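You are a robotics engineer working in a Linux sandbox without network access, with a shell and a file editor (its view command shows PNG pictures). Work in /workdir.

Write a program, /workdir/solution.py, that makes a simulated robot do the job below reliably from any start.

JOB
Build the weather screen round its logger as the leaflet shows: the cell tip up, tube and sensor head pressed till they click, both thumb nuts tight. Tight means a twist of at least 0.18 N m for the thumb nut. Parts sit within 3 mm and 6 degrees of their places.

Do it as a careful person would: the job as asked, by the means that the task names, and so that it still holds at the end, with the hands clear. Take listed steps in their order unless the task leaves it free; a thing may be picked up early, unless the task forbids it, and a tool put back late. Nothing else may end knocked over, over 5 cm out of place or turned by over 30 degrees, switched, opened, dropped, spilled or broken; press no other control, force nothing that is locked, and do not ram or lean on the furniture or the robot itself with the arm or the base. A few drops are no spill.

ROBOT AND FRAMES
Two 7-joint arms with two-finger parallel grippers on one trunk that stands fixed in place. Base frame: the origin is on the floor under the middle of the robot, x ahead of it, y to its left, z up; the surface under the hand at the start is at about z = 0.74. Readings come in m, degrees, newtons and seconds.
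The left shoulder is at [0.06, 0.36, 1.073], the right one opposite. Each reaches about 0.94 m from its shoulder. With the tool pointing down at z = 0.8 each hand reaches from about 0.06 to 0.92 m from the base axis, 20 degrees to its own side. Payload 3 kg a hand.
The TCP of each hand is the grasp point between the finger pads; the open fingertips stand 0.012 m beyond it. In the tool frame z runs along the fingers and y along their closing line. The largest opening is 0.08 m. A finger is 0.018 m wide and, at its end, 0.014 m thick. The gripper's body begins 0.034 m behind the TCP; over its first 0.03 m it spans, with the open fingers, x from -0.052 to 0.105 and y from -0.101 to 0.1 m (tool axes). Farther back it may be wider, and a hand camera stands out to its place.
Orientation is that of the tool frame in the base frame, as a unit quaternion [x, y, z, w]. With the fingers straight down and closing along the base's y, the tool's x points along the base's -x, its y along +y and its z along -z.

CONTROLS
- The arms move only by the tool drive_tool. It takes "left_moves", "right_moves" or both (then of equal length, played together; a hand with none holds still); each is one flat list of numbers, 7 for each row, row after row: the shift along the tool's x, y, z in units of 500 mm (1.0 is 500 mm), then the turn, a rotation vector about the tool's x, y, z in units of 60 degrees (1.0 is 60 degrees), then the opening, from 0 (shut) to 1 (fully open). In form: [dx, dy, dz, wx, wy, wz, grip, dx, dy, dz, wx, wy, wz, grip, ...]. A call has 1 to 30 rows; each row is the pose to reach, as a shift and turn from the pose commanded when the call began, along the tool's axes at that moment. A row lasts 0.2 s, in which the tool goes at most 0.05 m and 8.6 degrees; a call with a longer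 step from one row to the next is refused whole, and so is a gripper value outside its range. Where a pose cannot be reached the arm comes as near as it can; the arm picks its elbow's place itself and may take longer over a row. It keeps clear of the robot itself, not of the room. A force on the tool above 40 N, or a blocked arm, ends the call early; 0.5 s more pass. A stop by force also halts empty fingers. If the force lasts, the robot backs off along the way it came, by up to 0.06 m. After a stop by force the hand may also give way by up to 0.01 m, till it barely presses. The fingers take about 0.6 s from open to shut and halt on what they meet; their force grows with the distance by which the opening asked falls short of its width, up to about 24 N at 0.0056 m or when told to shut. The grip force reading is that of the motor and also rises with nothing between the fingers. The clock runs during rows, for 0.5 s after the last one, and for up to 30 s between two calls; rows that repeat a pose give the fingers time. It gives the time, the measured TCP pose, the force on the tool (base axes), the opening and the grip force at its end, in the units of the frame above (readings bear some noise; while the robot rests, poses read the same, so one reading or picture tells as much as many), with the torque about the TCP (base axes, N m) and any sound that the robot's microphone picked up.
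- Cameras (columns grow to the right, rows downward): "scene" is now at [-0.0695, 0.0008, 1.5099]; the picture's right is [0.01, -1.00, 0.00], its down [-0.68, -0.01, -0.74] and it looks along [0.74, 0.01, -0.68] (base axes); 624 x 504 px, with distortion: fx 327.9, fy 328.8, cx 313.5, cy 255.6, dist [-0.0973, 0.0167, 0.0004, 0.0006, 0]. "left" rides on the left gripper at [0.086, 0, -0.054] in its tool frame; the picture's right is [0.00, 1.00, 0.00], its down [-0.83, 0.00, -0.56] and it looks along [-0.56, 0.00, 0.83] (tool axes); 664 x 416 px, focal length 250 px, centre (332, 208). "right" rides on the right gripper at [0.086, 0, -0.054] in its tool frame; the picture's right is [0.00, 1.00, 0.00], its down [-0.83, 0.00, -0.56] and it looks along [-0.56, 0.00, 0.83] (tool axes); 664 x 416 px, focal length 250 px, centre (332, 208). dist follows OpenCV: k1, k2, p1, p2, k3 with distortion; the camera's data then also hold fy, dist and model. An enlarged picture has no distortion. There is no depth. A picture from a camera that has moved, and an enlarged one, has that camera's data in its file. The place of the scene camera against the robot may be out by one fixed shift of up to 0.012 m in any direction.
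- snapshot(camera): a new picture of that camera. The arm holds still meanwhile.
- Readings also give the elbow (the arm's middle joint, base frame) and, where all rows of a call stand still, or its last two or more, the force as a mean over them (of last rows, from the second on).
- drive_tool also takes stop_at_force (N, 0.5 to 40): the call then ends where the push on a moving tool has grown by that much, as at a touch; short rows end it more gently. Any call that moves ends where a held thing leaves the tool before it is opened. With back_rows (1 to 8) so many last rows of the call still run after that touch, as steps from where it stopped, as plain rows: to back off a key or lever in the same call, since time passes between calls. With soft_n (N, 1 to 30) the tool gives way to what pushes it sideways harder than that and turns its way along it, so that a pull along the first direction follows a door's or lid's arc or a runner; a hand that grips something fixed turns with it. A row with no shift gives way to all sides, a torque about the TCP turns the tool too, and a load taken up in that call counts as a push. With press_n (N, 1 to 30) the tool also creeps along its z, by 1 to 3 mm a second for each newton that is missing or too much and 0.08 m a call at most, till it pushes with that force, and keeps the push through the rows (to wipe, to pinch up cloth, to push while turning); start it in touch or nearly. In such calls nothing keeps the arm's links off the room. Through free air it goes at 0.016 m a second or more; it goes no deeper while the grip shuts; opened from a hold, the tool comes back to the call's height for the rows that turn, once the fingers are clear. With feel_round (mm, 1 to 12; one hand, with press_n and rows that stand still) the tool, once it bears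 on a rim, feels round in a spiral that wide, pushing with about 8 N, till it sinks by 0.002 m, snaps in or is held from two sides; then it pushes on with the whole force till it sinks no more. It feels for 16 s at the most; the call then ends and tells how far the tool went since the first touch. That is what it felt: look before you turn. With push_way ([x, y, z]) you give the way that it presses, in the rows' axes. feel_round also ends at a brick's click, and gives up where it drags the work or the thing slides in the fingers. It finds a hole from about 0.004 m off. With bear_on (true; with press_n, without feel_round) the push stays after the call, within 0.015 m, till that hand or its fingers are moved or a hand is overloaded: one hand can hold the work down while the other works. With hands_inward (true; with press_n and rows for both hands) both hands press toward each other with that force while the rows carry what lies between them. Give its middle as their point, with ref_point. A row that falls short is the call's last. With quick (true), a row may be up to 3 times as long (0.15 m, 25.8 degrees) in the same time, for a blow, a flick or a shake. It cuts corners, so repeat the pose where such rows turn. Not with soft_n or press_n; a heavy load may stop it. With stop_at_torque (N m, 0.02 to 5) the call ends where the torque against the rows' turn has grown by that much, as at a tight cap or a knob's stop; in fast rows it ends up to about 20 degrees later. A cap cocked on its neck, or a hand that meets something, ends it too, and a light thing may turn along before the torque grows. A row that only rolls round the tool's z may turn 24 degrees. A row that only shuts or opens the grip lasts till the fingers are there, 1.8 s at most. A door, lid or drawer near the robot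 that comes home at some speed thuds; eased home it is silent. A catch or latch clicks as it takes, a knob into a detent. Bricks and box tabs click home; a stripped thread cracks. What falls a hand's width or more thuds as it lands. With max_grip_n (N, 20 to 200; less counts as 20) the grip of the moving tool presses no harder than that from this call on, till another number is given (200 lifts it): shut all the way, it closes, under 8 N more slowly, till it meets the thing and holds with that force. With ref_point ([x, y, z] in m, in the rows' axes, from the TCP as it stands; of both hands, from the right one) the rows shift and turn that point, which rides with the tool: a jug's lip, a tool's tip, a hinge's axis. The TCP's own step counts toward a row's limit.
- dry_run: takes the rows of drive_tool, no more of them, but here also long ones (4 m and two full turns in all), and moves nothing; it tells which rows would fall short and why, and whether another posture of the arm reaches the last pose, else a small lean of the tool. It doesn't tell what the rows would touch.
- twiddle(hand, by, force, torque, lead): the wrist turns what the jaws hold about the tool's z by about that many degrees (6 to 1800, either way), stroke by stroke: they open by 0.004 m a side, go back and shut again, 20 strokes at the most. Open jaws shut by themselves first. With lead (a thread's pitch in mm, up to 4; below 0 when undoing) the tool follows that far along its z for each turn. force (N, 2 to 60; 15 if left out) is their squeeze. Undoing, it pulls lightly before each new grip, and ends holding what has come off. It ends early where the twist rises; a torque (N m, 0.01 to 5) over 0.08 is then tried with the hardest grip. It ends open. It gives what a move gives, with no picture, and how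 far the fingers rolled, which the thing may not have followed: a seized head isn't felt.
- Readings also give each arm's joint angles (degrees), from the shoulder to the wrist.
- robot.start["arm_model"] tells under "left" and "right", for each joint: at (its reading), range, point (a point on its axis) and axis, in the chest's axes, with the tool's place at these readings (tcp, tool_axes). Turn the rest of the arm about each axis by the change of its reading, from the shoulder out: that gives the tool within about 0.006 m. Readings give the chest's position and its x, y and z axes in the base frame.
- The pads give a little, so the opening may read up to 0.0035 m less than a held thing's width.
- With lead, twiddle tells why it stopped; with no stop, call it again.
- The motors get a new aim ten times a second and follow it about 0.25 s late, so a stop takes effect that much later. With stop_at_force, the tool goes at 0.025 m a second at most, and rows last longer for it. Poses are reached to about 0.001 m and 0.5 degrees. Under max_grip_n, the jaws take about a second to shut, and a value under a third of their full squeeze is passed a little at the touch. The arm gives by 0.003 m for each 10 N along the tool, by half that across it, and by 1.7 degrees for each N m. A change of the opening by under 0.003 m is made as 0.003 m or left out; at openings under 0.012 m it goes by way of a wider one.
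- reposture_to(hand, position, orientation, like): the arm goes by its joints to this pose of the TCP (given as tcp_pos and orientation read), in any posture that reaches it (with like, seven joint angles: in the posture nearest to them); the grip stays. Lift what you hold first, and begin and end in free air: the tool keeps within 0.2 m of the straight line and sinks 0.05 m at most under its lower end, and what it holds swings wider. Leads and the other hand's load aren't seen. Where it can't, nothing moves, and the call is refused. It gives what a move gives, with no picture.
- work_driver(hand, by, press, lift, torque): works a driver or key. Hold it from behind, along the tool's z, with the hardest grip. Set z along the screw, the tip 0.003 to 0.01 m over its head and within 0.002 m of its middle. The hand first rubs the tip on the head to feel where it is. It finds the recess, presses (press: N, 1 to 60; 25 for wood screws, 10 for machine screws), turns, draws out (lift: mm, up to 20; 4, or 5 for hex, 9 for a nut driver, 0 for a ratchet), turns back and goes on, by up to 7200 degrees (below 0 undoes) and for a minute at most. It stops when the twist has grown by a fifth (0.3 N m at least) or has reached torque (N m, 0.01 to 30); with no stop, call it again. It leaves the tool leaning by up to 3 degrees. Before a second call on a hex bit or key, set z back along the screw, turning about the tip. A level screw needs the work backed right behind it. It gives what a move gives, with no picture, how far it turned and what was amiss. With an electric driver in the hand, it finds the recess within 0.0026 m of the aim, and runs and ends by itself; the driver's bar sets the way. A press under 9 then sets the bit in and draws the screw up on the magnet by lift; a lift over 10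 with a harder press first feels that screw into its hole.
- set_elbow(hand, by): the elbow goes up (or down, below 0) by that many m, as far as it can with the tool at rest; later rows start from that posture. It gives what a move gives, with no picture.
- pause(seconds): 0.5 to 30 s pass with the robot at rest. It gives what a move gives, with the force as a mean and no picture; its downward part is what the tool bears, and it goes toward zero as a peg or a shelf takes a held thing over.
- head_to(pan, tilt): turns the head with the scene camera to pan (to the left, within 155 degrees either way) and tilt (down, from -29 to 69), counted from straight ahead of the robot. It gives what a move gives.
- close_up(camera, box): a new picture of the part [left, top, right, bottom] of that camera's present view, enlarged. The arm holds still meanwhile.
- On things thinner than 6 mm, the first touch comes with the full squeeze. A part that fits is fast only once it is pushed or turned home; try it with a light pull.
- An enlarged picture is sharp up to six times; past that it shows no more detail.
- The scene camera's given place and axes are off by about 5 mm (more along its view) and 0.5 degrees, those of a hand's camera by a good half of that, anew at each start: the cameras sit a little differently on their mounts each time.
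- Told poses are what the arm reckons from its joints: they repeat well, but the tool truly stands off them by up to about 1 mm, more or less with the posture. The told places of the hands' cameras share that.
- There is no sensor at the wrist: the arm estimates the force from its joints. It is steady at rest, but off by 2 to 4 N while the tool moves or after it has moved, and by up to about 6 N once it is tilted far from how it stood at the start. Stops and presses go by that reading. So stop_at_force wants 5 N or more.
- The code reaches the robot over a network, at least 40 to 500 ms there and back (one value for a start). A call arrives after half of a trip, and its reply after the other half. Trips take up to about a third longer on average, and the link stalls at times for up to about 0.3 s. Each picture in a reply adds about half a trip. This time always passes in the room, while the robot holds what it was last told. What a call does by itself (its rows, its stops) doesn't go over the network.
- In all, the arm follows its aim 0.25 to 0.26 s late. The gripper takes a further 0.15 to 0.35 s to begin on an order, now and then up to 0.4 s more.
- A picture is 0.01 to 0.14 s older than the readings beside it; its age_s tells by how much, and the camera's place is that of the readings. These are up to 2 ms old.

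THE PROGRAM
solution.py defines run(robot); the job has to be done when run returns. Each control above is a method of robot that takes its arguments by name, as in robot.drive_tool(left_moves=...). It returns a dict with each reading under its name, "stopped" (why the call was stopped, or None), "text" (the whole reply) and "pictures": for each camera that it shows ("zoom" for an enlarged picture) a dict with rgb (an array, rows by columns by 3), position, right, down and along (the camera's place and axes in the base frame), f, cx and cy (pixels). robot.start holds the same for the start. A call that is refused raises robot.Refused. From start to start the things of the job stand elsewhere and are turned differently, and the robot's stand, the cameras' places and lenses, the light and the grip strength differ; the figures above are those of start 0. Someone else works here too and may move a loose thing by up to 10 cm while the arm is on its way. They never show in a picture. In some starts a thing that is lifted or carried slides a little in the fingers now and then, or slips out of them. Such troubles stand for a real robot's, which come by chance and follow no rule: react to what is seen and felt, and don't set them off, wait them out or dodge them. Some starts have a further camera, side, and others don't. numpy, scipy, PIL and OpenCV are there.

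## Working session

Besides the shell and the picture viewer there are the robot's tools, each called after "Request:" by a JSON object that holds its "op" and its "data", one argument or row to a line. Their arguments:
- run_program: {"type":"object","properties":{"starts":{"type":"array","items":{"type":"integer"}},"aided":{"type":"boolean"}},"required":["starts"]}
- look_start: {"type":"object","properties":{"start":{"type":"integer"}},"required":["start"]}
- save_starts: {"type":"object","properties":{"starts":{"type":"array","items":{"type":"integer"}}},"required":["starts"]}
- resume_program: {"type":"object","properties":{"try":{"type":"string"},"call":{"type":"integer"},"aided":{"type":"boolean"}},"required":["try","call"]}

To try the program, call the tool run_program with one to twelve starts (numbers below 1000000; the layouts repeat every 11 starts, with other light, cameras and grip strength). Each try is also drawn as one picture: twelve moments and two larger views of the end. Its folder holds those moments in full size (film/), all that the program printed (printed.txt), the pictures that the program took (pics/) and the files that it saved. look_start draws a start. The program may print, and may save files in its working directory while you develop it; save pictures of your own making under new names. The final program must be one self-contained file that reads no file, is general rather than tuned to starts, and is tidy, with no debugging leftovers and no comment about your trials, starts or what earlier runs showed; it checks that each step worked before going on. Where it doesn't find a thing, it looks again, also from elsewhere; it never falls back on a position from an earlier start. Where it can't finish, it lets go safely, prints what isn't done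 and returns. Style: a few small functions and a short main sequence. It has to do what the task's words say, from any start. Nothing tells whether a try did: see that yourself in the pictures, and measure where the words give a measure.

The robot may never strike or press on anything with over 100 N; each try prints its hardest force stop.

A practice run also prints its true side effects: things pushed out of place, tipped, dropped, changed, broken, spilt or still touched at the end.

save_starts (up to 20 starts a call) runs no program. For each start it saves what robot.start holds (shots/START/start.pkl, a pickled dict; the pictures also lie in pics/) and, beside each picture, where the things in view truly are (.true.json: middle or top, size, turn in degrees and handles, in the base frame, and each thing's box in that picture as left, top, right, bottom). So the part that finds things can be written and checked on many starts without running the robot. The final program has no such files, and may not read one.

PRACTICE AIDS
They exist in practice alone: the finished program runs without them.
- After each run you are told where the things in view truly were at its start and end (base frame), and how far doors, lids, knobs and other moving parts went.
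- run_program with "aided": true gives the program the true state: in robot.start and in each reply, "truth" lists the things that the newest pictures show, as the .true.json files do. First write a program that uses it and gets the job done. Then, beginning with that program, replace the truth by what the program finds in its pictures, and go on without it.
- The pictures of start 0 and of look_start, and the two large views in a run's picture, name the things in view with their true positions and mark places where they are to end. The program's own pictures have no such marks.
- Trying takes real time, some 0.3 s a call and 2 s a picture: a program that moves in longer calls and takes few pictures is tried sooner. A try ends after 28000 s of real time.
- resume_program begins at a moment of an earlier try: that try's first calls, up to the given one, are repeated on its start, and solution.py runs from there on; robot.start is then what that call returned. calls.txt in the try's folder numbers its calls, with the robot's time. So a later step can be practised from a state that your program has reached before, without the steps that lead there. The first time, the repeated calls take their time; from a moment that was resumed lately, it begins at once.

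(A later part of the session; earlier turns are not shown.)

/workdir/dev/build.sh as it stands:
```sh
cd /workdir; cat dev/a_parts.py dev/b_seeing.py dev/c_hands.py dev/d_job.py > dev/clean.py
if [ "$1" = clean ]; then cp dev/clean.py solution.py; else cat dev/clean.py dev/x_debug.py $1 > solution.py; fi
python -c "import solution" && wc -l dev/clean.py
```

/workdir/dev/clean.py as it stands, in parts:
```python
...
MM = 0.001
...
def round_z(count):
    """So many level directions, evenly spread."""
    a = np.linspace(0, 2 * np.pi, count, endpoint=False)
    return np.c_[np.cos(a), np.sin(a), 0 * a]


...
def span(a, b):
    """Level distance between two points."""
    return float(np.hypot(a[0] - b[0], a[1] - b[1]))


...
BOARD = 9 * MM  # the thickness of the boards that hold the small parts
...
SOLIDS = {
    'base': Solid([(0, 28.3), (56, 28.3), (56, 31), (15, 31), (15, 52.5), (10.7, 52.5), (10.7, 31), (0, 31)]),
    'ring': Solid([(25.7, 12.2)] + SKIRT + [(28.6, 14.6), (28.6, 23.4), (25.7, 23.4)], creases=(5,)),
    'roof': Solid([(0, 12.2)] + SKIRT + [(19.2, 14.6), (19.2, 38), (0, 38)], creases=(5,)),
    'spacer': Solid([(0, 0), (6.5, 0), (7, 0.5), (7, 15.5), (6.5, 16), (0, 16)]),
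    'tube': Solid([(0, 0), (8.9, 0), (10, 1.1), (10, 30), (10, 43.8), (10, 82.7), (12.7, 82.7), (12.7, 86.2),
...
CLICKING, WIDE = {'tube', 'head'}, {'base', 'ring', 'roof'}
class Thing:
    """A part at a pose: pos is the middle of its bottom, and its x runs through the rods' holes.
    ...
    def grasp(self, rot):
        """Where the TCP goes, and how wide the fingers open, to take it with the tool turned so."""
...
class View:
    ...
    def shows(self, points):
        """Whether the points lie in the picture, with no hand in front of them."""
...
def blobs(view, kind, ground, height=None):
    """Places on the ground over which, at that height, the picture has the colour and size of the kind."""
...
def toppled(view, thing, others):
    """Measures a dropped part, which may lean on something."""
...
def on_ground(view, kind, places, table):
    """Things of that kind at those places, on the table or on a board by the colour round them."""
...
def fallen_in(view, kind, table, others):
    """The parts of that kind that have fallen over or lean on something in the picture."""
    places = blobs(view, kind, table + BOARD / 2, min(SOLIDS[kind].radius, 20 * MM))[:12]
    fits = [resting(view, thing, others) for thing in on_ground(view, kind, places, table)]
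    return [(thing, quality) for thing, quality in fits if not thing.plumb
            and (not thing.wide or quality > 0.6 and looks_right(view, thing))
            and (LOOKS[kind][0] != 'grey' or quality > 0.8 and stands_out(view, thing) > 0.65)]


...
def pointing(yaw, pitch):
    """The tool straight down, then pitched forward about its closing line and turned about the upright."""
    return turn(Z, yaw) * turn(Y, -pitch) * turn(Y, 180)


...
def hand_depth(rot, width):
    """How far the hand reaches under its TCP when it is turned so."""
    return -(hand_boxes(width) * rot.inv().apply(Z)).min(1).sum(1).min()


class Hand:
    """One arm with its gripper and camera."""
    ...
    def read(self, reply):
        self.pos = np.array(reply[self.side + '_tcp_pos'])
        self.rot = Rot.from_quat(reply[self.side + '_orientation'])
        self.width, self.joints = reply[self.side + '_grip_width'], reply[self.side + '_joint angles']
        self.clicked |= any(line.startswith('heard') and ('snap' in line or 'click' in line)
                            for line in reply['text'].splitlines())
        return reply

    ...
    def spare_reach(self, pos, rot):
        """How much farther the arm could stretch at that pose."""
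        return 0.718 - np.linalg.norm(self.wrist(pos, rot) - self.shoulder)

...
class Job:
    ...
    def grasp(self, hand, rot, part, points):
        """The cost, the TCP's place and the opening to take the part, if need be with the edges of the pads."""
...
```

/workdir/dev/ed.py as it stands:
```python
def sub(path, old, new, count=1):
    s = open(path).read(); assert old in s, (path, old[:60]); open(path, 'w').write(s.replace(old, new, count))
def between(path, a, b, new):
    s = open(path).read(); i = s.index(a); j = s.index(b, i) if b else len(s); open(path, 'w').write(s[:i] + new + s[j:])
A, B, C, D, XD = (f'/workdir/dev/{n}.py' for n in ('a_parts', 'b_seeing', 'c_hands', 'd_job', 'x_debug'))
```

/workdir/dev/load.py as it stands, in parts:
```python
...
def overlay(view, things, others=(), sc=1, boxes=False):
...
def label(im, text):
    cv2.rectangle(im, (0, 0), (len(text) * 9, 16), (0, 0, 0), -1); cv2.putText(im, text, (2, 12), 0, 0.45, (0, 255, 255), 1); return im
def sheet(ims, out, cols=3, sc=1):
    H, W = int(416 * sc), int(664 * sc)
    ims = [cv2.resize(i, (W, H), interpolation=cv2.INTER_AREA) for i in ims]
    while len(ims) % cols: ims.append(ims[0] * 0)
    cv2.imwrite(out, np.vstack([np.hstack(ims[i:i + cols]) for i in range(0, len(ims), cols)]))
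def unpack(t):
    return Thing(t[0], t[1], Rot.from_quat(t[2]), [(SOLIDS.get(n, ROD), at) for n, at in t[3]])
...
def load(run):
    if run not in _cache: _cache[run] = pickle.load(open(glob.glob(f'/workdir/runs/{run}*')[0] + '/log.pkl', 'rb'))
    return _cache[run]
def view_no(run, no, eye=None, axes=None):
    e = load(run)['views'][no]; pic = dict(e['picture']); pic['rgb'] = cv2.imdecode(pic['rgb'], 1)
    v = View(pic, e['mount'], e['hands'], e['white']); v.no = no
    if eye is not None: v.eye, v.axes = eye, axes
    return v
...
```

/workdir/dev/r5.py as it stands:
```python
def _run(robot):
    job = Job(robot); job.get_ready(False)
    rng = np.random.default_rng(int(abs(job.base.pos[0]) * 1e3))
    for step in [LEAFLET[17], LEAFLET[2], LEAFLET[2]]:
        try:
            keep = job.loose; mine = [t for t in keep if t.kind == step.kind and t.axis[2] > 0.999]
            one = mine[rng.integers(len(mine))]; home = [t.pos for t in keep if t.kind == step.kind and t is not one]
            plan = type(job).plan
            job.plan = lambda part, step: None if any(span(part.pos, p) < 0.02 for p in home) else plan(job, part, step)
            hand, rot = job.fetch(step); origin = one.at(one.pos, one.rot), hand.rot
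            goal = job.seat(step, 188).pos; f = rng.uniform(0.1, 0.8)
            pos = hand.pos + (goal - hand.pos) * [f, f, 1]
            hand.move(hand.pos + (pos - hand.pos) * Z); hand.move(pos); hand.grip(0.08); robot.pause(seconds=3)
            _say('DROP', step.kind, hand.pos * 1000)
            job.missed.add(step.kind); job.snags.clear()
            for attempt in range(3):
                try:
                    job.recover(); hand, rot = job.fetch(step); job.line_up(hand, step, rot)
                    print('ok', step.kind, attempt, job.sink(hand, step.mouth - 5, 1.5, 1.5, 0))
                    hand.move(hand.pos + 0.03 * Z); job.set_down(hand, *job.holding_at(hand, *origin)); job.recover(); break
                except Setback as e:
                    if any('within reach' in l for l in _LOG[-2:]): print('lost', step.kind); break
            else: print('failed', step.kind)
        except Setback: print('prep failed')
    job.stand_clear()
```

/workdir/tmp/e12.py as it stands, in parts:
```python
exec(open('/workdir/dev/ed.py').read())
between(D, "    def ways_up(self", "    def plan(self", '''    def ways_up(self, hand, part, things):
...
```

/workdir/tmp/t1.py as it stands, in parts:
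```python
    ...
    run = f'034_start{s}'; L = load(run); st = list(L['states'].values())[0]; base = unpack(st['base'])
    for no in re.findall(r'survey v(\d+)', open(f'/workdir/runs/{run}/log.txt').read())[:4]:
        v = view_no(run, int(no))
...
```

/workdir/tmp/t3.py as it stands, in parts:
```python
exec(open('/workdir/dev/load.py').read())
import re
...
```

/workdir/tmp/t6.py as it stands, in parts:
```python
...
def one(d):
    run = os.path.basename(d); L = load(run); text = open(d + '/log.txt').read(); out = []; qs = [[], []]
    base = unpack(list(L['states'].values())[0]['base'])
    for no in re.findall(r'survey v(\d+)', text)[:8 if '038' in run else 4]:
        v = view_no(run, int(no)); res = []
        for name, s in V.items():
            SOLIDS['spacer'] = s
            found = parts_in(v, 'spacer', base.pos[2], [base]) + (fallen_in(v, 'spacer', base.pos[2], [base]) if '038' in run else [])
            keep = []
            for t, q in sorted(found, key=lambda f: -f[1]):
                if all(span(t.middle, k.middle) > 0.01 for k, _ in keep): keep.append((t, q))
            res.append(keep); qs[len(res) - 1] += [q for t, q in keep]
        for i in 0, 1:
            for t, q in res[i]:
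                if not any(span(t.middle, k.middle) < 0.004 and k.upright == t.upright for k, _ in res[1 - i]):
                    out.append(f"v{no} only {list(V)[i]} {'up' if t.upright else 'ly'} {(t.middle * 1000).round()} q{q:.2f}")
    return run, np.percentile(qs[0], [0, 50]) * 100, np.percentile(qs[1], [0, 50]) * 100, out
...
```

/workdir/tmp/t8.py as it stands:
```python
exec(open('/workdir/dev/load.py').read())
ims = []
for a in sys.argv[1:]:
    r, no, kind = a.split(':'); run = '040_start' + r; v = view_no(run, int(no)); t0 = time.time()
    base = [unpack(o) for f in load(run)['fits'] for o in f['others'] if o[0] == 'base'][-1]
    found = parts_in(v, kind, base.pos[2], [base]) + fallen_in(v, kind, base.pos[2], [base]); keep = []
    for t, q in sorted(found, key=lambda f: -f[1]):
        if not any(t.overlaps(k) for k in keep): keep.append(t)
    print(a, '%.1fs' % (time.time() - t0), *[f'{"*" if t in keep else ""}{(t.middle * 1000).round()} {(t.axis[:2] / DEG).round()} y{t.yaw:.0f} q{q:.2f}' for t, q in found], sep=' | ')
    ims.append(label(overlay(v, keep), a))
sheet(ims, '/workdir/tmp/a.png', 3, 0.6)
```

```bash
cd /workdir && for d in runs/034_* runs/039_* runs/04[34]_*; do echo -n "${d: -2}:$(grep -E 'v\[0\] standing' $d/log.txt | sed -E 's/.*q=([0-9.]+).*/\1/' | sed -n '2~2p' | sort -r | head -2 | tr '\n' '/') "; done; echo; grep -E "plan|standing|slowmove|wound" runs/043_start79/log.txt | tail -n +9 | cut -c1-140 | head -70
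```

```text
56:0.86/0.23/ 57:0.82/0.20/ 58:0.89/0.24/ 59:0.87/0.21/ 60:0.85/0.22/ 61:0.93/0.29/ 62:0.88/0.24/ 63:0.89/0.24/ 64:0.86/0.24/ 65:0.90/0.17/ 66:0.89/0.21/ 67:0.82/0.17/ 68:0.88/0.20/ 69:0.88/0.20/ 70:0.86/0.21/ 71:0.85/0.21/ 72:0.83/0.21/ 73:0.86/0.21/ 74:0.82/0.19/ 75:0.87/0.24/ 76:0.82/0.23/ 77:0.85/0.17/ 78:0.85/0.24/ 79:0.84/0.22/ 80:0.86/0.19/ 81:0.80/0.22/ 82:0.86/0.17/ 83:0.90/0.23/ 84:0.83/0.23/ 85:0.84/0.18/ 86:0.72/0.23/ 87:0.86/0.22/ 88:0.90/0.19/ 89:0.88/0.22/ 90:0.87/0.23/ 91:0.85/0.22/ 92:0.89/0.18/ 
  62.8  plan spacer [ 654.5 -187.9  749.4] tilt [0. 0.] yaw 0.0 ('right', '(-0,10)', '(-8,10)')
  67.8   wound left [ 67.5  -2.9 -51.4 133.2  20.6  33.  -53.9]
  70.1   unwound left [ 19.9  -1.8  -4.  133.   24.1  33.7 -56.3]
  72.5   wound right [ 88.2 -25.1 -74.2 140.2 -24.4  30.2 -15.2]
  74.7   unwound right [ 39.   -8.  -23.7 140.7  16.   28.7 -43.6]
  81.2   fit8 v[15] standing q=0.95 spacer [ 653.3 -188.7  750.3] tilt [0. 0.] yaw 0.0
 103.0  plan spacer [ 604.3 -189.   749.6] tilt [0. 0.] yaw 0.0 ('right', '(-0,15)', '(-8,15)')
 110.0   fit31 v[21] standing q=1.00 spacer [ 603.2 -189.5  750.3] tilt [0. 0.] yaw 0.0
 132.8  plan ring [666.9 162.7 739.6] tilt [0. 0.] yaw -88.7 ('left', '(40,15)', '(31,15)')
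 144.4   fit54 v[27] standing q=0.80 ring [665.2 163.3 740.4] tilt [0. 0.] yaw -88.7
 175.4  plan spacer [ 655.7 -238.   749.3] tilt [0. 0.] yaw 0.0 ('right', '(-0,15)', '(-8,15)')
 186.8   fit79 v[33] standing q=1.00 spacer [ 654.1 -238.7  750.2] tilt [0. 0.] yaw 0.0
 208.9  plan spacer [ 605.3 -239.2  749.6] tilt [0. 0.] yaw 0.0 ('right', '(-0,15)', '(-8,15)')
 216.5   fit102 v[39] standing q=0.94 spacer [ 604.1 -239.8  750.3] tilt [0. 0.] yaw 0.0
 237.2  plan ring [897.6 172.7 739.5] tilt [0. 0.] yaw -68.7 ('left', '(-16,25)', '(-46,25)')
 246.9   fit115 v[43] standing q=0.81 ring [896.3 172.7 740.1] tilt [0. 0.] yaw -68.7
 268.1  plan spacer [ 656.8 -288.2  749.3] tilt [0. 0.] yaw 0.0 ('right', '(-0,15)', '(-8,15)')
 277.9   fit129 v[47] standing q=1.00 spacer [ 654.8 -288.8  750.5] tilt [0. 0.] yaw 0.0
 300.4  plan spacer [ 606.5 -289.3  749.5] tilt [0. 0.] yaw 0.0 ('right', '(-0,20)', '(-8,20)')
 308.1   fit152 v[53] standing q=0.98 spacer [ 605.  -290.   750.4] tilt [0. 0.] yaw 0.0
 331.9  plan ring [678.  348.4 739.4] tilt [0. 0.] yaw 83.7 ('left', '(32,15)', '(30,15)')
 343.2   fit175 v[59] standing q=0.82 ring [676.3 348.2 740.2] tilt [0. 0.] yaw 83.7
 365.4  plan spacer [ 658.  -338.5  749. ] tilt [0. 0.] yaw 0.0 ('right', '(-0,10)', '(-8,10)')
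 377.0   fit189 v[63] standing q=1.00 spacer [ 656.1 -338.8  750.2] tilt [0. 0.] yaw 0.0
 399.9  plan spacer [ 607.7 -339.6  749.1] tilt [0. 0.] yaw 0.0 ('right', '(-0,15)', '(-8,15)')
 408.0   fit212 v[69] standing q=1.00 spacer [ 606.  -339.9  750.3] tilt [0. 0.] yaw 0.0
 431.7  plan ring [855.1 386.7 739.7] tilt [0. 0.] yaw 79.5 ('left', '(24,10)', '(26,10)')
 442.8   fit235 v[75] standing q=0.77 ring [853.8 386.3 740.3] tilt [0. 0.] yaw 79.5
 464.7  plan tube [ 893.6 -402.1  749.7] tilt [-0.1 -0.1] yaw -0.0 ('right', '(-0,15)', '(-8,15)')
 474.5   fit249 v[79] standing q=0.80 tube [ 892.5 -402.8  749.7] tilt [ 0.2 -0. ] yaw -0.0
 501.0  plan cell [ 779.8 -356.5  749. ] tilt [0. 0.] yaw 0.0 ('right', '(8,10)', '(-8,10)')
 508.7   fit262 v[83] standing q=0.93 cell [ 780.4 -356.9  749.5] tilt [0. 0.] yaw 0.0
 527.6  plan head [ 802.1 -413.6  750. ] tilt [0. 0.] yaw 0.0 ('right', '(-0,15)', '(-8,15)')
 534.2   fit275 v[87] standing q=0.91 head [ 801.5 -414.6  750.1] tilt [0. 0.] yaw 0.0
 561.7  plan spacer [ 659.  -388.7  749.1] tilt [0. 0.] yaw 0.0 ('right', '(-0,10)', '(-8,10)')
 568.5   fit298 v[93] standing q=1.00 spacer [ 657.1 -388.9  750.4] tilt [0. 0.] yaw 0.0
 588.5  plan spacer [ 608.7 -389.8  749.2] tilt [0. 0.] yaw 0.0 ('right', '(-0,15)', '(-8,15)')
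 595.5   fit311 v[97] standing q=1.00 spacer [ 607.  -389.7  750.4] tilt [0. 0.] yaw 0.0
 614.9  plan roof [ 850.8 -203.6  739.4] tilt [0. 0.] yaw 75.0 ('right', '(16,15)', '(23,15)')
 623.6   fit324 v[101] standing q=0.77 roof [ 850.3 -205.2  740.6] tilt [0. 0.] yaw 75.0
 658.0  plan nut [ 834.6 -349.3  748.7] tilt [0. 0.] yaw 0.0 ('right', '(-0,15)', '(-8,15)')
 666.0   fit371 v[111] standing q=0.78 nut [ 834.5 -350.2  749.4] tilt [0. 0.] yaw 0.0
 687.5  plan nut [ 889.5 -342.1  748.5] tilt [0. 0.] yaw 0.0 ('right', '(-0,15)', '(-8,15)')
 694.2   fit394 v[117] standing q=0.78 nut [ 889.1 -343.   749.3] tilt [0. 0.] yaw 0.0
```

```bash
cd /workdir && cat > tmp/t10.py <<'EOF'
exec(open('/workdir/dev/load.py').read())
import re
run = '040_start59'; tr = np.array([698, 204]) * MM
base = [unpack(o) for f in load(run)['fits'] for o in f['others'] if o[0] == 'base'][-1]; table = base.pos[2]
for no in [int(n) for n in re.findall(r'survey v(\d+)', open(f'/workdir/runs/{run}/log.txt').read()) if int(n) >= 60][:20]:
    v = view_no(run, no)
    if not v.shows(np.r_[tr, table][None]).all(): continue
    places = blobs(v, 'ring', table + BOARD / 2, 0.02)
    for name, ps in ('plain', places), ('offs', [p + a for p in places for a in round_z(8) * 55 * MM]):
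        print(no, name, [round(toppled(v, t, [base])[1], 2).item() for t in on_ground(v, 'ring', ps, table) if span(t.pos, tr) < 0.06], end=' ')
    print()
EOF
python tmp/t10.py
```

```text
62 plain [0.33] 62 offs [0.88, 0.88] 
65 plain [] 65 offs [0.83, 0.83] 
68 plain [0.35] 68 offs [0.15, 0.91] 
71 plain [0.37] 71 offs [0.64] 
```

```bash
cd /workdir && cat > tmp/e.py <<'EOF'
exec(open('/workdir/dev/ed.py').read())
sub(B, """    places = blobs(view, kind, table + BOARD / 2, min(SOLIDS[kind].radius, 20 * MM))[:12]
""", """    places = blobs(view, kind, table + BOARD / 2, min(SOLIDS[kind].radius, 20 * MM))[:12]
    if kind in WIDE:  # a plate that lies on another makes one blob with it
        places = [place + aside for place in places for aside in (0 * Z, *round_z(8) * 55 * MM)]
""")
EOF
python tmp/e.py; python tmp/t8.py 56:41:ring 59:62:ring 59:62:roof 56:19:roof 58:58:ring 58:58:roof 56:19:ring | cut -c1-330; sed -i 's/for step in \[LEAFLET\[17\], LEAFLET\[2\], LEAFLET\[2\]\]/for step in [LEAFLET[2], LEAFLET[2], LEAFLET[2], LEAFLET[17]]/; s/rng.uniform(0.1, 0.8)/rng.uniform(0.1, 0.55)/' dev/r5.py; sh dev/build.sh dev/r5.py
```

```text
56:41:ring | 16.3s | *[676. 168. 751.] [0. 0.] y-82 q0.74 | *[828. 350. 751.] [0. 0.] y-78 q0.81 | *[695. 264. 758.] [1. 7.] y-94 q0.89
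59:62:ring | 7.5s | *[700. 203. 763.] [10.  5.] y61 q0.88 | [700. 203. 763.] [10.  5.] y61 q0.88
59:62:roof | 6.8s
56:19:roof | 14.5s | *[ 799. -139.  764.] [-1. -7.] y-79 q0.83
58:58:ring | 14.7s | *[842. 166. 751.] [0. 0.] y-78 q0.75 | [834. 265. 758.] [-1.  7.] y86 q0.88 | *[834. 265. 758.] [-1.  7.] y86 q0.89
58:58:roof | 14.6s
56:19:ring | 15.3s
1258 dev/clean.py
```

Request:
{"op": "run_program", "data": {
  "starts": [59,61,63,66],
  "aided": true
}}

```text
start 59: the program ran to its end; ended at 1175 s after 325 calls; force stops 0; side effects: none; picture: runs/045_start59/film.png
truly, at the start (base frame, m): screen base middle [0.744, -0.012, 0.808], turned -79.0 degrees; louvre ring middle [0.647, 0.179, 0.752], turned -88.0 degrees; louvre ring middle [0.668, 0.364, 0.752], turned -122.0 degrees; louvre ring middle [0.835, 0.158, 0.752], turned -89.0 degrees; louvre ring middle [0.877, 0.33, 0.752], turned -103.0 degrees; screen roof middle [0.846, -0.205, 0.759], turned -105.0 degrees; spacer middle [0.625, -0.188, 0.757], turned -85.0 degrees; spacer middle [0.629, -0.238, 0.757], turned -85.0 degrees; spacer middle [0.634, -0.288, 0.757], turned -85.0 degrees; spacer middle [0.639, -0.337, 0.757], turned -85.0 degrees; spacer middle [0.643, -0.387, 0.757], turned -85.0 degrees; spacer middle [0.675, -0.183, 0.757], turned -85.0 degrees; spacer middle [0.679, -0.233, 0.757], turned -85.0 degrees; spacer middle [0.684, -0.283, 0.757], turned -85.0 degrees; spacer middle [0.688, -0.333, 0.757], turned -85.0 degrees; spacer middle [0.693, -0.383, 0.757], turned -85.0 degrees
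truly, at the end (base frame, m): screen base middle [0.744, -0.012, 0.808], turned -79.0 degrees; louvre ring middle [0.77, 0.132, 0.759], turned 14.0 degrees; louvre ring middle [0.669, 0.365, 0.752], turned -122.0 degrees; louvre ring middle [0.84, 0.16, 0.752], turned -89.0 degrees; louvre ring middle [0.879, 0.331, 0.752], turned -103.0 degrees; screen roof middle [0.847, -0.205, 0.759], turned -105.0 degrees; spacer middle [0.625, -0.188, 0.757], turned -85.0 degrees; spacer middle [0.629, -0.238, 0.757], turned -85.0 degrees; spacer middle [0.634, -0.288, 0.757], turned -85.0 degrees; spacer middle [0.639, -0.337, 0.757], turned -85.0 degrees; spacer middle [0.643, -0.387, 0.757], turned -85.0 degrees; spacer middle [0.675, -0.183, 0.757], turned -85.0 degrees; spacer middle [0.679, -0.233, 0.757], turned -85.0 degrees; spacer middle [0.684, -0.283, 0.757], turned -85.0 degrees; spacer middle [0.688, -0.333, 0.757], turned -85.0 degrees; spacer middle [0.693, -0.383, 0.757], turned -85.0 degrees
ok ring 0 True
lost ring
ok ring 0 True
ok roof 0 True
cpu 659 ['SETBACK no ring was found within reach call 182']

start 61: the program ran to its end; ended at 1130 s after 268 calls; force stops 0; side effects: none; picture: runs/045_start61/film.png
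truly, at the start (base frame, m): screen base middle [0.788, -0.02, 0.808], turned -79.0 degrees; louvre ring middle [0.667, 0.161, 0.752], turned -81.0 degrees; louvre ring middle [0.666, 0.337, 0.752], turned -98.0 degrees; louvre ring middle [0.845, 0.17, 0.752], turned -70.0 degrees; louvre ring middle [0.826, 0.366, 0.752], turned -83.0 degrees; screen roof middle [0.808, -0.203, 0.759], turned -77.0 degrees; spacer middle [0.607, -0.129, 0.757], turned -88.0 degrees; spacer middle [0.609, -0.179, 0.757], turned -88.0 degrees; spacer middle [0.611, -0.229, 0.757], turned -88.0 degrees; spacer middle [0.613, -0.279, 0.757], turned -88.0 degrees; spacer middle [0.615, -0.329, 0.757], turned -88.0 degrees; spacer middle [0.657, -0.127, 0.757], turned -88.0 degrees; spacer middle [0.659, -0.177, 0.757], turned -88.0 degrees; spacer middle [0.661, -0.227, 0.757], turned -88.0 degrees; spacer middle [0.663, -0.277, 0.757], turned -88.0 degrees; spacer middle [0.665, -0.327, 0.757], turned -88.0 degrees
truly, at the end (base frame, m): screen base middle [0.788, -0.02, 0.808], turned -79.0 degrees; louvre ring middle [0.669, 0.161, 0.752], turned -80.0 degrees; louvre ring middle [0.664, 0.338, 0.752], turned -100.0 degrees; louvre ring middle [0.845, 0.17, 0.752], turned -70.0 degrees; louvre ring middle [0.829, 0.171, 0.762], turned -86.0 degrees; screen roof middle [0.971, -0.227, 0.759], turned -88.0 degrees; spacer middle [0.607, -0.129, 0.757], turned -88.0 degrees; spacer middle [0.609, -0.179, 0.757], turned -88.0 degrees; spacer middle [0.611, -0.229, 0.757], turned -88.0 degrees; spacer middle [0.613, -0.279, 0.757], turned -88.0 degrees; spacer middle [0.615, -0.329, 0.757], turned -88.0 degrees; spacer middle [0.657, -0.127, 0.757], turned -88.0 degrees; spacer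 middle [0.659, -0.177, 0.757], turned -88.0 degrees; spacer middle [0.661, -0.227, 0.757], turned -88.0 degrees; spacer middle [0.663, -0.277, 0.757], turned -88.0 degrees; spacer middle [0.665, -0.327, 0.757], turned -88.0 degrees
lost ring
ok ring 0 True
prep failed
lost roof
cpu 744 ['SETBACK no ring was found within reach call 112', 'SETBACK the ring slipped out of the fingers call 193', 'SETBACK no roof was found within reach call 266']

start 63: the program ran to its end; ended at 1214 s after 332 calls; force stops 0; side effects: none; picture: runs/045_start63/film.png
truly, at the start (base frame, m): screen base middle [0.743, -0.029, 0.808], turned -89.0 degrees; louvre ring middle [0.645, 0.143, 0.752], turned -78.0 degrees; louvre ring middle [0.689, 0.346, 0.752], turned -91.0 degrees; louvre ring middle [0.84, 0.16, 0.752], turned -90.0 degrees; louvre ring middle [0.912, 0.319, 0.752], turned -80.0 degrees; screen roof middle [0.818, -0.226, 0.759], turned -60.0 degrees; spacer middle [0.627, -0.169, 0.757], turned -91.0 degrees; spacer middle [0.626, -0.219, 0.757], turned -91.0 degrees; spacer middle [0.626, -0.269, 0.757], turned -91.0 degrees; spacer middle [0.625, -0.319, 0.757], turned -91.0 degrees; spacer middle [0.625, -0.369, 0.757], turned -91.0 degrees; spacer middle [0.677, -0.17, 0.757], turned -91.0 degrees; spacer middle [0.676, -0.22, 0.757], turned -91.0 degrees; spacer middle [0.676, -0.27, 0.757], turned -91.0 degrees; spacer middle [0.675, -0.32, 0.757], turned -91.0 degrees; spacer middle [0.675, -0.37, 0.757], turned -91.0 degrees
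truly, at the end (base frame, m): screen base middle [0.743, -0.029, 0.808], turned -89.0 degrees; louvre ring middle [0.65, 0.144, 0.752], turned -76.0 degrees; louvre ring middle [0.689, 0.346, 0.752], turned -91.0 degrees; louvre ring middle [0.84, 0.161, 0.752], turned -90.0 degrees; louvre ring middle [0.845, 0.174, 0.763], turned -82.0 degrees; screen roof middle [0.818, -0.226, 0.759], turned -57.0 degrees; spacer middle [0.627, -0.169, 0.757], turned -91.0 degrees; spacer middle [0.626, -0.219, 0.757], turned -91.0 degrees; spacer middle [0.626, -0.269, 0.757], turned -91.0 degrees; spacer middle [0.625, -0.319, 0.757], turned -91.0 degrees; spacer middle [0.625, -0.369, 0.757], turned -91.0 degrees; spacer middle [0.677, -0.17, 0.757], turned -91.0 degrees; spacer middle [0.676, -0.22, 0.757], turned -91.0 degrees; spacer middle [0.676, -0.27, 0.757], turned -91.0 degrees; spacer middle [0.675, -0.32, 0.757], turned -91.0 degrees; spacer middle [0.675, -0.37, 0.757], turned -91.0 degrees
ok ring 0 True
lost ring
ok ring 0 True
ok roof 0 True
cpu 679 ['SETBACK no ring was found within reach call 183']

start 66: the program ran to its end; ended at 865 s after 262 calls; force stops 0; side effects: none; picture: runs/045_start66/film.png
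truly, at the start (base frame, m): screen base middle [0.764, -0.023, 0.808], turned -74.0 degrees; louvre ring middle [0.648, 0.175, 0.752], turned -85.0 degrees; louvre ring middle [0.671, 0.38, 0.752], turned -109.0 degrees; louvre ring middle [0.82, 0.162, 0.752], turned -72.0 degrees; louvre ring middle [0.86, 0.353, 0.752], turned -105.0 degrees; screen roof middle [0.806, -0.226, 0.759], turned -79.0 degrees; spacer middle [0.603, -0.176, 0.757], turned -87.0 degrees; spacer middle [0.606, -0.226, 0.757], turned -87.0 degrees; spacer middle [0.609, -0.276, 0.757], turned -87.0 degrees; spacer middle [0.612, -0.326, 0.757], turned -87.0 degrees; spacer middle [0.615, -0.376, 0.757], turned -87.0 degrees; spacer middle [0.653, -0.173, 0.757], turned -87.0 degrees; spacer middle [0.656, -0.223, 0.757], turned -87.0 degrees; spacer middle [0.659, -0.273, 0.757], turned -87.0 degrees; spacer middle [0.662, -0.323, 0.757], turned -87.0 degrees; spacer middle [0.665, -0.373, 0.757], turned -87.0 degrees
truly, at the end (base frame, m): screen base middle [0.764, -0.023, 0.808], turned -74.0 degrees; louvre ring middle [0.648, 0.175, 0.752], turned -85.0 degrees; louvre ring middle [0.675, 0.38, 0.752], turned -108.0 degrees; louvre ring middle [0.823, 0.16, 0.752], turned -71.0 degrees; louvre ring middle [0.86, 0.353, 0.752], turned -105.0 degrees; screen roof middle [0.806, -0.227, 0.759], turned -80.0 degrees; spacer middle [0.603, -0.176, 0.757], turned -87.0 degrees; spacer middle [0.606, -0.226, 0.757], turned -87.0 degrees; spacer middle [0.609, -0.276, 0.757], turned -87.0 degrees; spacer middle [0.612, -0.326, 0.757], turned -87.0 degrees; spacer middle [0.615, -0.376, 0.757], turned -87.0 degrees; spacer middle [0.653, -0.173, 0.757], turned -87.0 degrees;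 spacer middle [0.656, -0.223, 0.757], turned -87.0 degrees; spacer middle [0.659, -0.273, 0.757], turned -87.0 degrees; spacer middle [0.662, -0.323, 0.757], turned -87.0 degrees; spacer middle [0.665, -0.373, 0.757], turned -87.0 degrees
ok ring 0 False
ok ring 0 True
ok ring 0 True
prep failed
cpu 374 ['SETBACK the roof slipped out of the fingers call 260']
```

```bash
cd /workdir; for s in 59 61 63; do echo "== $s"; grep -E "DROP|SETBACK| plan |survey" runs/045_start$s/log.txt | sed -E 's/ (spacer|nut|cell|head|tube)_?\([^)]*\)//g' | awk '/DROP/{n=0} /SETBACK/{print; next} n++<9' | cut -c1-190; done
```

```text
== 59
  25.2 survey v6 right (0.66, 0.3)
  29.9 survey v7 right (0.87, 0.3) roof(848,-206,740)
  55.0 survey v13 left (0.66, 0.3) roof(848,-206,740) ring(671,365,742) ring(649,179,742)
  59.0 survey v14 left (0.87, 0.3) roof(848,-206,740) ring(671,365,742) ring(649,179,742) ring(880,330,742) ring(836,158,742)
  59.0  plan ring [879.8 330.  742. ] tilt [0. 0.] yaw 76.4 ('left', '(24,15)', '(49,15)')
  90.0 DROP ring [817.5 173.3 930.5]
 106.9 survey v18 right (0.66, 0.3) roof(848,-206,740) ring(671,365,742) ring(649,179,742) ring(836,158,742)
 119.2 survey v19 right (0.87, 0.3) ring(671,365,742) ring(649,179,742) ring(836,158,742) roof(848,-206,740)
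 135.2 survey v20 left (0.66, 0.3) ring(836,158,742) roof(848,-206,740) ring(649,180,742) ring(671,365,741)
 153.0 survey v21 left (0.87, 0.3) roof(848,-206,740) ring(649,180,742) ring(671,365,741) ring(821,171,750)
 165.6  plan ring [820.7 170.8 750.1] tilt [-7.3  6.3] yaw 76.3 ('left', '(-48,20)', '(-23,10)')
 216.7 survey v27 right (0.66, 0.3) roof(848,-206,740) ring(649,180,742) ring(671,365,741)
 230.0 survey v28 right (0.87, 0.3) ring(649,180,742) ring(671,365,741) roof(848,-207,740)
 246.4 survey v29 left (0.66, 0.3) roof(848,-207,740) ring(671,365,741) ring(650,180,742)
 308.5 DROP ring [700.8  77.8 931.6]
 326.4 survey v34 right (0.66, 0.3) roof(848,-207,740) ring(671,365,741) ring(881,331,742) ring(837,158,742)
 339.2 survey v35 right (0.87, 0.3) ring(671,365,741) ring(881,331,742) ring(837,158,742) roof(848,-206,740)
 354.9 survey v36 left (0.66, 0.3) ring(881,331,742) ring(837,158,742) roof(848,-206,740) ring(671,365,741)
 372.2 survey v37 left (0.87, 0.3) roof(848,-206,740) ring(671,365,741) ring(881,332,742)
 392.6 survey v38 right (0.66, 0.3) roof(848,-206,740) ring(671,365,741) ring(881,332,742)
 408.3 survey v39 left (0.66, 0.3) roof(848,-206,740) ring(881,332,742) ring(671,365,742)
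 429.8 survey v40 right (0.87, 0.3) ring(881,332,742) ring(671,365,742) roof(848,-206,740)
 446.1 survey v41 left (0.87, 0.3) ring(671,365,742) roof(848,-206,740) ring(881,332,741)
 601.9 SETBACK no ring was found within reach call 182
 632.7 DROP ring [709.2 164.6 930.6]
 649.4 survey v55 right (0.66, 0.3) roof(848,-206,740) ring(881,332,741)
 663.1 survey v56 right (0.87, 0.3) ring(881,332,741) roof(848,-207,740)
 679.0 survey v57 left (0.66, 0.3) ring(881,332,741) roof(848,-207,740) ring(688,171,751)
 689.1 survey v58 left (0.87, 0.3) roof(848,-207,740) ring(688,171,751) ring(881,332,742)
 709.4  plan ring [688.4 170.7 750.7] tilt [-9.5  0.3] yaw 60.3 ('left', '(9,24)', '(49,15)')
 762.0 survey v64 right (0.66, 0.3) roof(848,-207,740) ring(881,332,742)
 773.6 survey v65 right (0.87, 0.3) ring(881,332,742) roof(848,-207,740)
 790.4 survey v66 left (0.66, 0.3) ring(881,332,742) roof(848,-207,740) ring(672,366,741)
 844.6 DROP roof [ 794.4 -105.   931. ]
 862.1 survey v71 right (0.66, 0.3) ring(672,366,741) ring(881,331,742)
 866.5 survey v72 right (0.87, 0.3) ring(672,366,741) ring(881,331,742)
 887.2 survey v73 left (0.66, 0.3) ring(881,331,742) ring(671,366,741)
 915.1 survey v74 left (0.87, 0.3) ring(671,366,741) ring(881,332,742)
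 948.5 survey v75 right (0.66, 0.3) ring(671,366,741) ring(881,332,742)
 955.7 survey v76 left (0.66, 0.3) ring(881,332,742) ring(671,366,741)
 990.4 survey v77 right (0.87, 0.3) ring(881,332,742) ring(671,366,741) roof(805,-100,753)
 990.4  plan roof [ 805.3 -100.2  752.9] tilt [  6.9 -11.9] yaw 77.9 ('right', '(6,5)', '(31,10)')
== 61
  27.8 survey v6 right (0.66, 0.3)
  32.4 survey v7 right (0.87, 0.3) roof(810,-204,739)
  58.7 survey v13 left (0.66, 0.3) roof(810,-204,739) ring(667,336,740) ring(829,365,740) ring(668,159,740)
  63.0 survey v14 left (0.87, 0.3) roof(810,-204,739) ring(667,336,740) ring(668,159,740) ring(827,365,740) ring(845,168,740)
  63.0  plan ring [827.  365.3 739.8] tilt [0. 0.] yaw -82.7 ('left', '(-24,10)', '(-20,10)')
  87.2 DROP ring [807.3 175.3 928.6]
 108.0 survey v18 right (0.66, 0.3) roof(810,-204,739) ring(667,336,740) ring(668,159,740) ring(845,168,740)
 118.1 survey v19 right (0.87, 0.3) ring(667,336,740) ring(668,159,740) ring(845,168,740) roof(810,-204,739)
 134.4 survey v20 left (0.66, 0.3) ring(845,168,740) roof(810,-204,739) ring(667,336,740) ring(668,159,741)
 154.2 survey v21 left (0.87, 0.3) roof(810,-204,739) ring(667,336,740) ring(668,159,741) ring(831,169,751)
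 169.6 survey v22 right (0.66, 0.3) roof(810,-204,739) ring(667,336,740) ring(668,159,741) ring(831,169,751)
 182.6 survey v23 left (0.66, 0.3) roof(810,-204,739) ring(831,169,751) ring(667,336,740) ring(668,158,740)
 206.5 survey v24 right (0.87, 0.3) ring(831,169,751) ring(667,336,740) ring(668,158,740) roof(810,-204,739)
 223.2 survey v25 left (0.87, 0.3) ring(667,336,740) ring(668,158,740) roof(810,-204,739) ring(831,169,751)
 412.2 SETBACK no ring was found within reach call 112
 466.6 DROP ring [649.8  89.5 928.7]
 482.8 survey v41 right (0.66, 0.3) roof(810,-204,739) ring(831,169,751) ring(668,335,740)
 493.0 survey v42 right (0.87, 0.3) ring(831,169,751) ring(668,335,740) roof(810,-204,739)
 509.4 survey v43 left (0.66, 0.3) ring(831,169,751) roof(810,-204,739) ring(668,336,740) ring(658,98,740)
 525.7 survey v44 left (0.87, 0.3) roof(810,-204,739) ring(668,336,740) ring(658,98,740) ring(831,169,750)
 540.2  plan ring [658.5  97.8 740.4] tilt [0. 0.] yaw -83.4 ('left', '(-32,15)', '(-28,15)')
 591.8 survey v50 right (0.66, 0.3) roof(810,-204,739) ring(668,336,740) ring(831,169,750)
 602.9 survey v51 right (0.87, 0.3) ring(668,336,740) ring(831,169,750) roof(810,-204,739)
 620.0 survey v52 left (0.66, 0.3) ring(831,169,750) roof(810,-204,739) ring(667,336,740) ring(670,159,740)
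 670.0 SETBACK the ring slipped out of the fingers call 193
 691.0 DROP roof [ 798.9 -118.6  928.2]
 708.3 survey v58 right (0.66, 0.3) ring(670,159,740) ring(831,169,751)
 712.7 survey v59 right (0.87, 0.3) ring(670,159,740) ring(831,169,751) roof(973,-229,740)
 734.2 survey v60 left (0.66, 0.3) ring(831,169,751) roof(973,-229,740) ring(665,338,740) ring(670,159,740)
 766.5 survey v61 left (0.87, 0.3) roof(973,-229,740) ring(665,338,740) ring(670,159,740) ring(831,169,751)
 789.1  plan roof [ 972.8 -228.8  740.1] tilt [0. 0.] yaw -88.0 None
 791.7 survey v62 right (0.66, 0.3) roof(973,-229,740) ring(665,338,740) ring(670,159,740) ring(831,169,751)
 791.7  plan roof [ 972.8 -228.8  740.1] tilt [0. 0.] yaw -88.0 None
 799.0 survey v63 left (0.66, 0.3) roof(973,-229,740) ring(831,169,751) ring(665,337,740) ring(670,159,740)
1123.4 SETBACK no roof was found within reach call 266
== 63
  27.7 survey v6 right (0.66, 0.3)
  32.4 survey v7 right (0.87, 0.3) roof(819,-225,740)
  58.9 survey v13 left (0.66, 0.3) roof(819,-225,740) ring(690,347,740) ring(646,142,740)
  63.0 survey v14 left (0.87, 0.3) roof(819,-225,740) ring(690,347,740) ring(646,142,740) ring(913,320,740) ring(840,159,740)
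  63.0  plan ring [645.9 142.1 739.9] tilt [0. 0.] yaw -77.5 ('left', '(-24,15)', '(-36,15)')
  93.0 DROP ring [691.7  57.2 928.4]
 109.2 survey v18 right (0.66, 0.3) roof(819,-225,740) ring(690,347,740) ring(913,320,740) ring(840,159,740)
 120.3 survey v19 right (0.87, 0.3) ring(690,347,740) ring(913,320,740) ring(840,159,740) roof(819,-225,740)
 136.1 survey v20 left (0.66, 0.3) ring(913,320,740) ring(840,159,740) roof(819,-225,740) ring(690,347,740) ring(673,81,747)
 154.2 survey v21 left (0.87, 0.3) roof(819,-225,740) ring(690,347,740) ring(673,81,747) ring(913,319,740) ring(840,159,740)
 173.8  plan ring [673.2  81.  746.6] tilt [-3.5  5.2] yaw -76.1 ('left', '(-23,20)', '(-37,15)')
 224.4 survey v27 right (0.66, 0.3) roof(819,-225,740) ring(690,347,740) ring(913,319,740) ring(840,159,740)
 236.0 survey v28 right (0.87, 0.3) ring(690,347,740) ring(913,319,740) ring(840,159,740) roof(820,-226,740)
 252.6 survey v29 left (0.66, 0.3) ring(913,319,740) ring(840,159,740) roof(820,-226,740) ring(690,346,740) ring(649,141,740)
 314.1 DROP ring [846.5 186.  928.8]
 332.7 survey v34 right (0.66, 0.3) roof(820,-226,740) ring(690,346,740) ring(649,141,740) ring(840,159,740)
 343.7 survey v35 right (0.87, 0.3) ring(690,346,740) ring(649,141,740) ring(840,159,740) roof(820,-226,740)
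 359.4 survey v36 left (0.66, 0.3) ring(840,159,740) roof(820,-226,740) ring(690,346,740) ring(648,141,740)
 379.5 survey v37 left (0.87, 0.3) roof(820,-226,740) ring(690,346,740) ring(648,141,740) ring(846,171,750)
 395.1 survey v38 right (0.66, 0.3) roof(820,-226,740) ring(690,346,740) ring(648,141,740) ring(846,171,750)
 409.4 survey v39 left (0.66, 0.3) roof(820,-226,740) ring(846,171,750) ring(690,347,740) ring(648,141,740)
 431.9 survey v40 right (0.87, 0.3) ring(846,171,750) ring(690,347,740) ring(648,141,740) roof(819,-225,740)
 448.7 survey v41 left (0.87, 0.3) ring(690,347,740) ring(648,141,740) roof(819,-225,740) ring(845,171,750)
 630.5 SETBACK no ring was found within reach call 183
 651.5 DROP ring [684.1  75.3 928.1]
 667.9 survey v55 right (0.66, 0.3) roof(819,-225,740) ring(845,172,750) ring(690,345,740)
 680.0 survey v56 right (0.87, 0.3) ring(845,172,750) ring(690,345,740) roof(819,-226,740)
 697.0 survey v57 left (0.66, 0.3) ring(845,172,750) roof(819,-226,740) ring(689,347,740)
 709.2 survey v58 left (0.87, 0.3) roof(819,-226,740) ring(689,347,740) ring(845,171,750)
 725.0 survey v59 right (0.66, 0.3) roof(819,-226,740) ring(689,347,740) ring(845,171,750)
 739.5 survey v60 left (0.66, 0.3) roof(819,-226,740) ring(845,171,750) ring(690,347,740)
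 754.6 survey v61 right (0.87, 0.3) ring(845,171,750) ring(690,347,740) roof(819,-226,740)
 770.5 survey v62 left (0.87, 0.3) ring(690,347,740) roof(819,-226,740) ring(845,171,750)
 938.9 DROP roof [ 800.  -179.3  928.3]
 958.4 survey v76 right (0.66, 0.3) ring(690,346,740) ring(651,143,740) ring(845,171,750) roof(812,-180,747)
 975.3 survey v77 right (0.87, 0.3) ring(690,346,740) ring(651,143,740) ring(845,171,750) roof(810,-181,740)
1000.1 survey v78 left (0.66, 0.3) ring(845,171,750) roof(810,-181,740) ring(690,346,740) ring(650,142,740)
1032.5 survey v79 left (0.87, 0.3) roof(810,-181,740) ring(690,346,740) ring(650,142,740) ring(845,171,750)
1056.2  plan roof [ 809.6 -180.8  740.3] tilt [0. 0.] yaw -58.2 ('right', '(8,15)', '(-23,15)')
1108.2 survey v85 right (0.66, 0.3) ring(690,346,740) ring(650,142,740) ring(845,171,750)
1125.5 survey v86 right (0.87, 0.3) ring(690,346,740) ring(650,142,740) ring(845,171,750) roof(820,-225,740)
1150.5 survey v87 left (0.66, 0.3) ring(845,171,750) roof(820,-225,740) ring(690,346,740) ring(650,142,740)
```

```bash
cd /workdir && cat > tmp/t12.py <<'EOF'
exec(open('/workdir/dev/load.py').read())
h = Hand.__new__(Hand); h.shoulder = np.array([0.06, -0.36, 1.073])
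part = Thing('roof', [0.973, -0.229, 0.74])
for pitch in range(25, 61, 5):
    rot = pointing(8, pitch); pos, op = part.grasp(rot)
    print(pitch, [round(h.spare_reach(pos + u * Z, rot) * 1000) for u in (0, .06)], round(hand_depth(rot, op) * 1000))
run = '045_start59'
sheet([label(overlay(view_no(run, n), []), str(n)) for n in (36, 37, 43)], '/workdir/tmp/a.png', 3, 0.6)
EOF
python tmp/t12.py
```

```text
25 [-51, -42] 13
30 [-41, -31] 22
35 [-34, -23] 32
40 [-29, -16] 41
45 [-26, -11] 49
50 [-25, -9] 58
55 [-27, -9] 66
60 [-30, -11] 73
```

View /workdir/tmp/a.png

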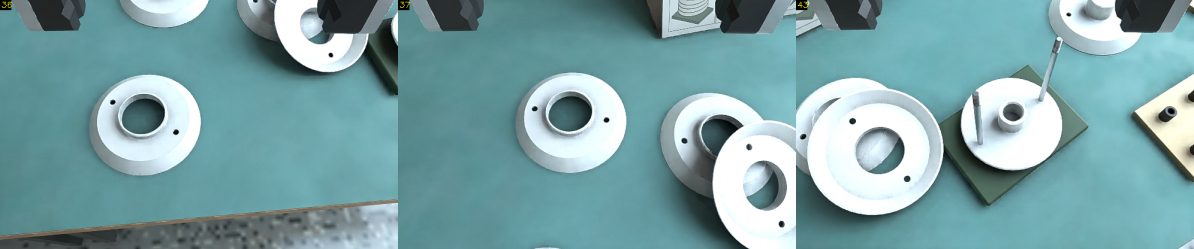

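```bash
cd /workdir && sh dev/build.sh clean && mkdir -p dev/v046 && cp dev/[abcd]_*.py dev/v046/ && awk 'length > 120 {print FILENAME": "FNR}' solution.py; python - <<'EOF'
import ast, re
src = open('/workdir/solution.py').read(); tree = ast.parse(src)
names = set()
for n in ast.walk(tree):
    if isinstance(n, (ast.FunctionDef, ast.ClassDef)): names.add(n.name)
    if isinstance(n, ast.Name) and isinstance(n.ctx, ast.Store): names.add(n.id)
    if isinstance(n, ast.Attribute) and isinstance(n.ctx, ast.Store): names.add(n.attr)
    if isinstance(n, ast.alias): names.add(n.asname or n.name)
print('unused', [n for n in names if len(re.findall(r'\b' + re.escape(n) + r'\b', src)) < 2])
print('longest', sorted(((f.end_lineno - f.lineno + 1, f.name) for f in ast.walk(tree) if isinstance(f, ast.FunctionDef)), reverse=True)[:6])
EOF
grep -n -E "open\(|pickle|truth|print\(|sleep" solution.py
```

```text
1258 dev/clean.py
unused ['run']
longest [(27, 'edges'), (26, 'approach'), (22, 'refine'), (17, 'tighten'), (17, 'calibrate'), (16, 'blobs')]
1255:        print('The weather screen is built.')
1257:        print(f'Stopped: {trouble}. Not done:', ', '.join(f'{action.__name__} {step.kind}' for action, step in to_do))
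```

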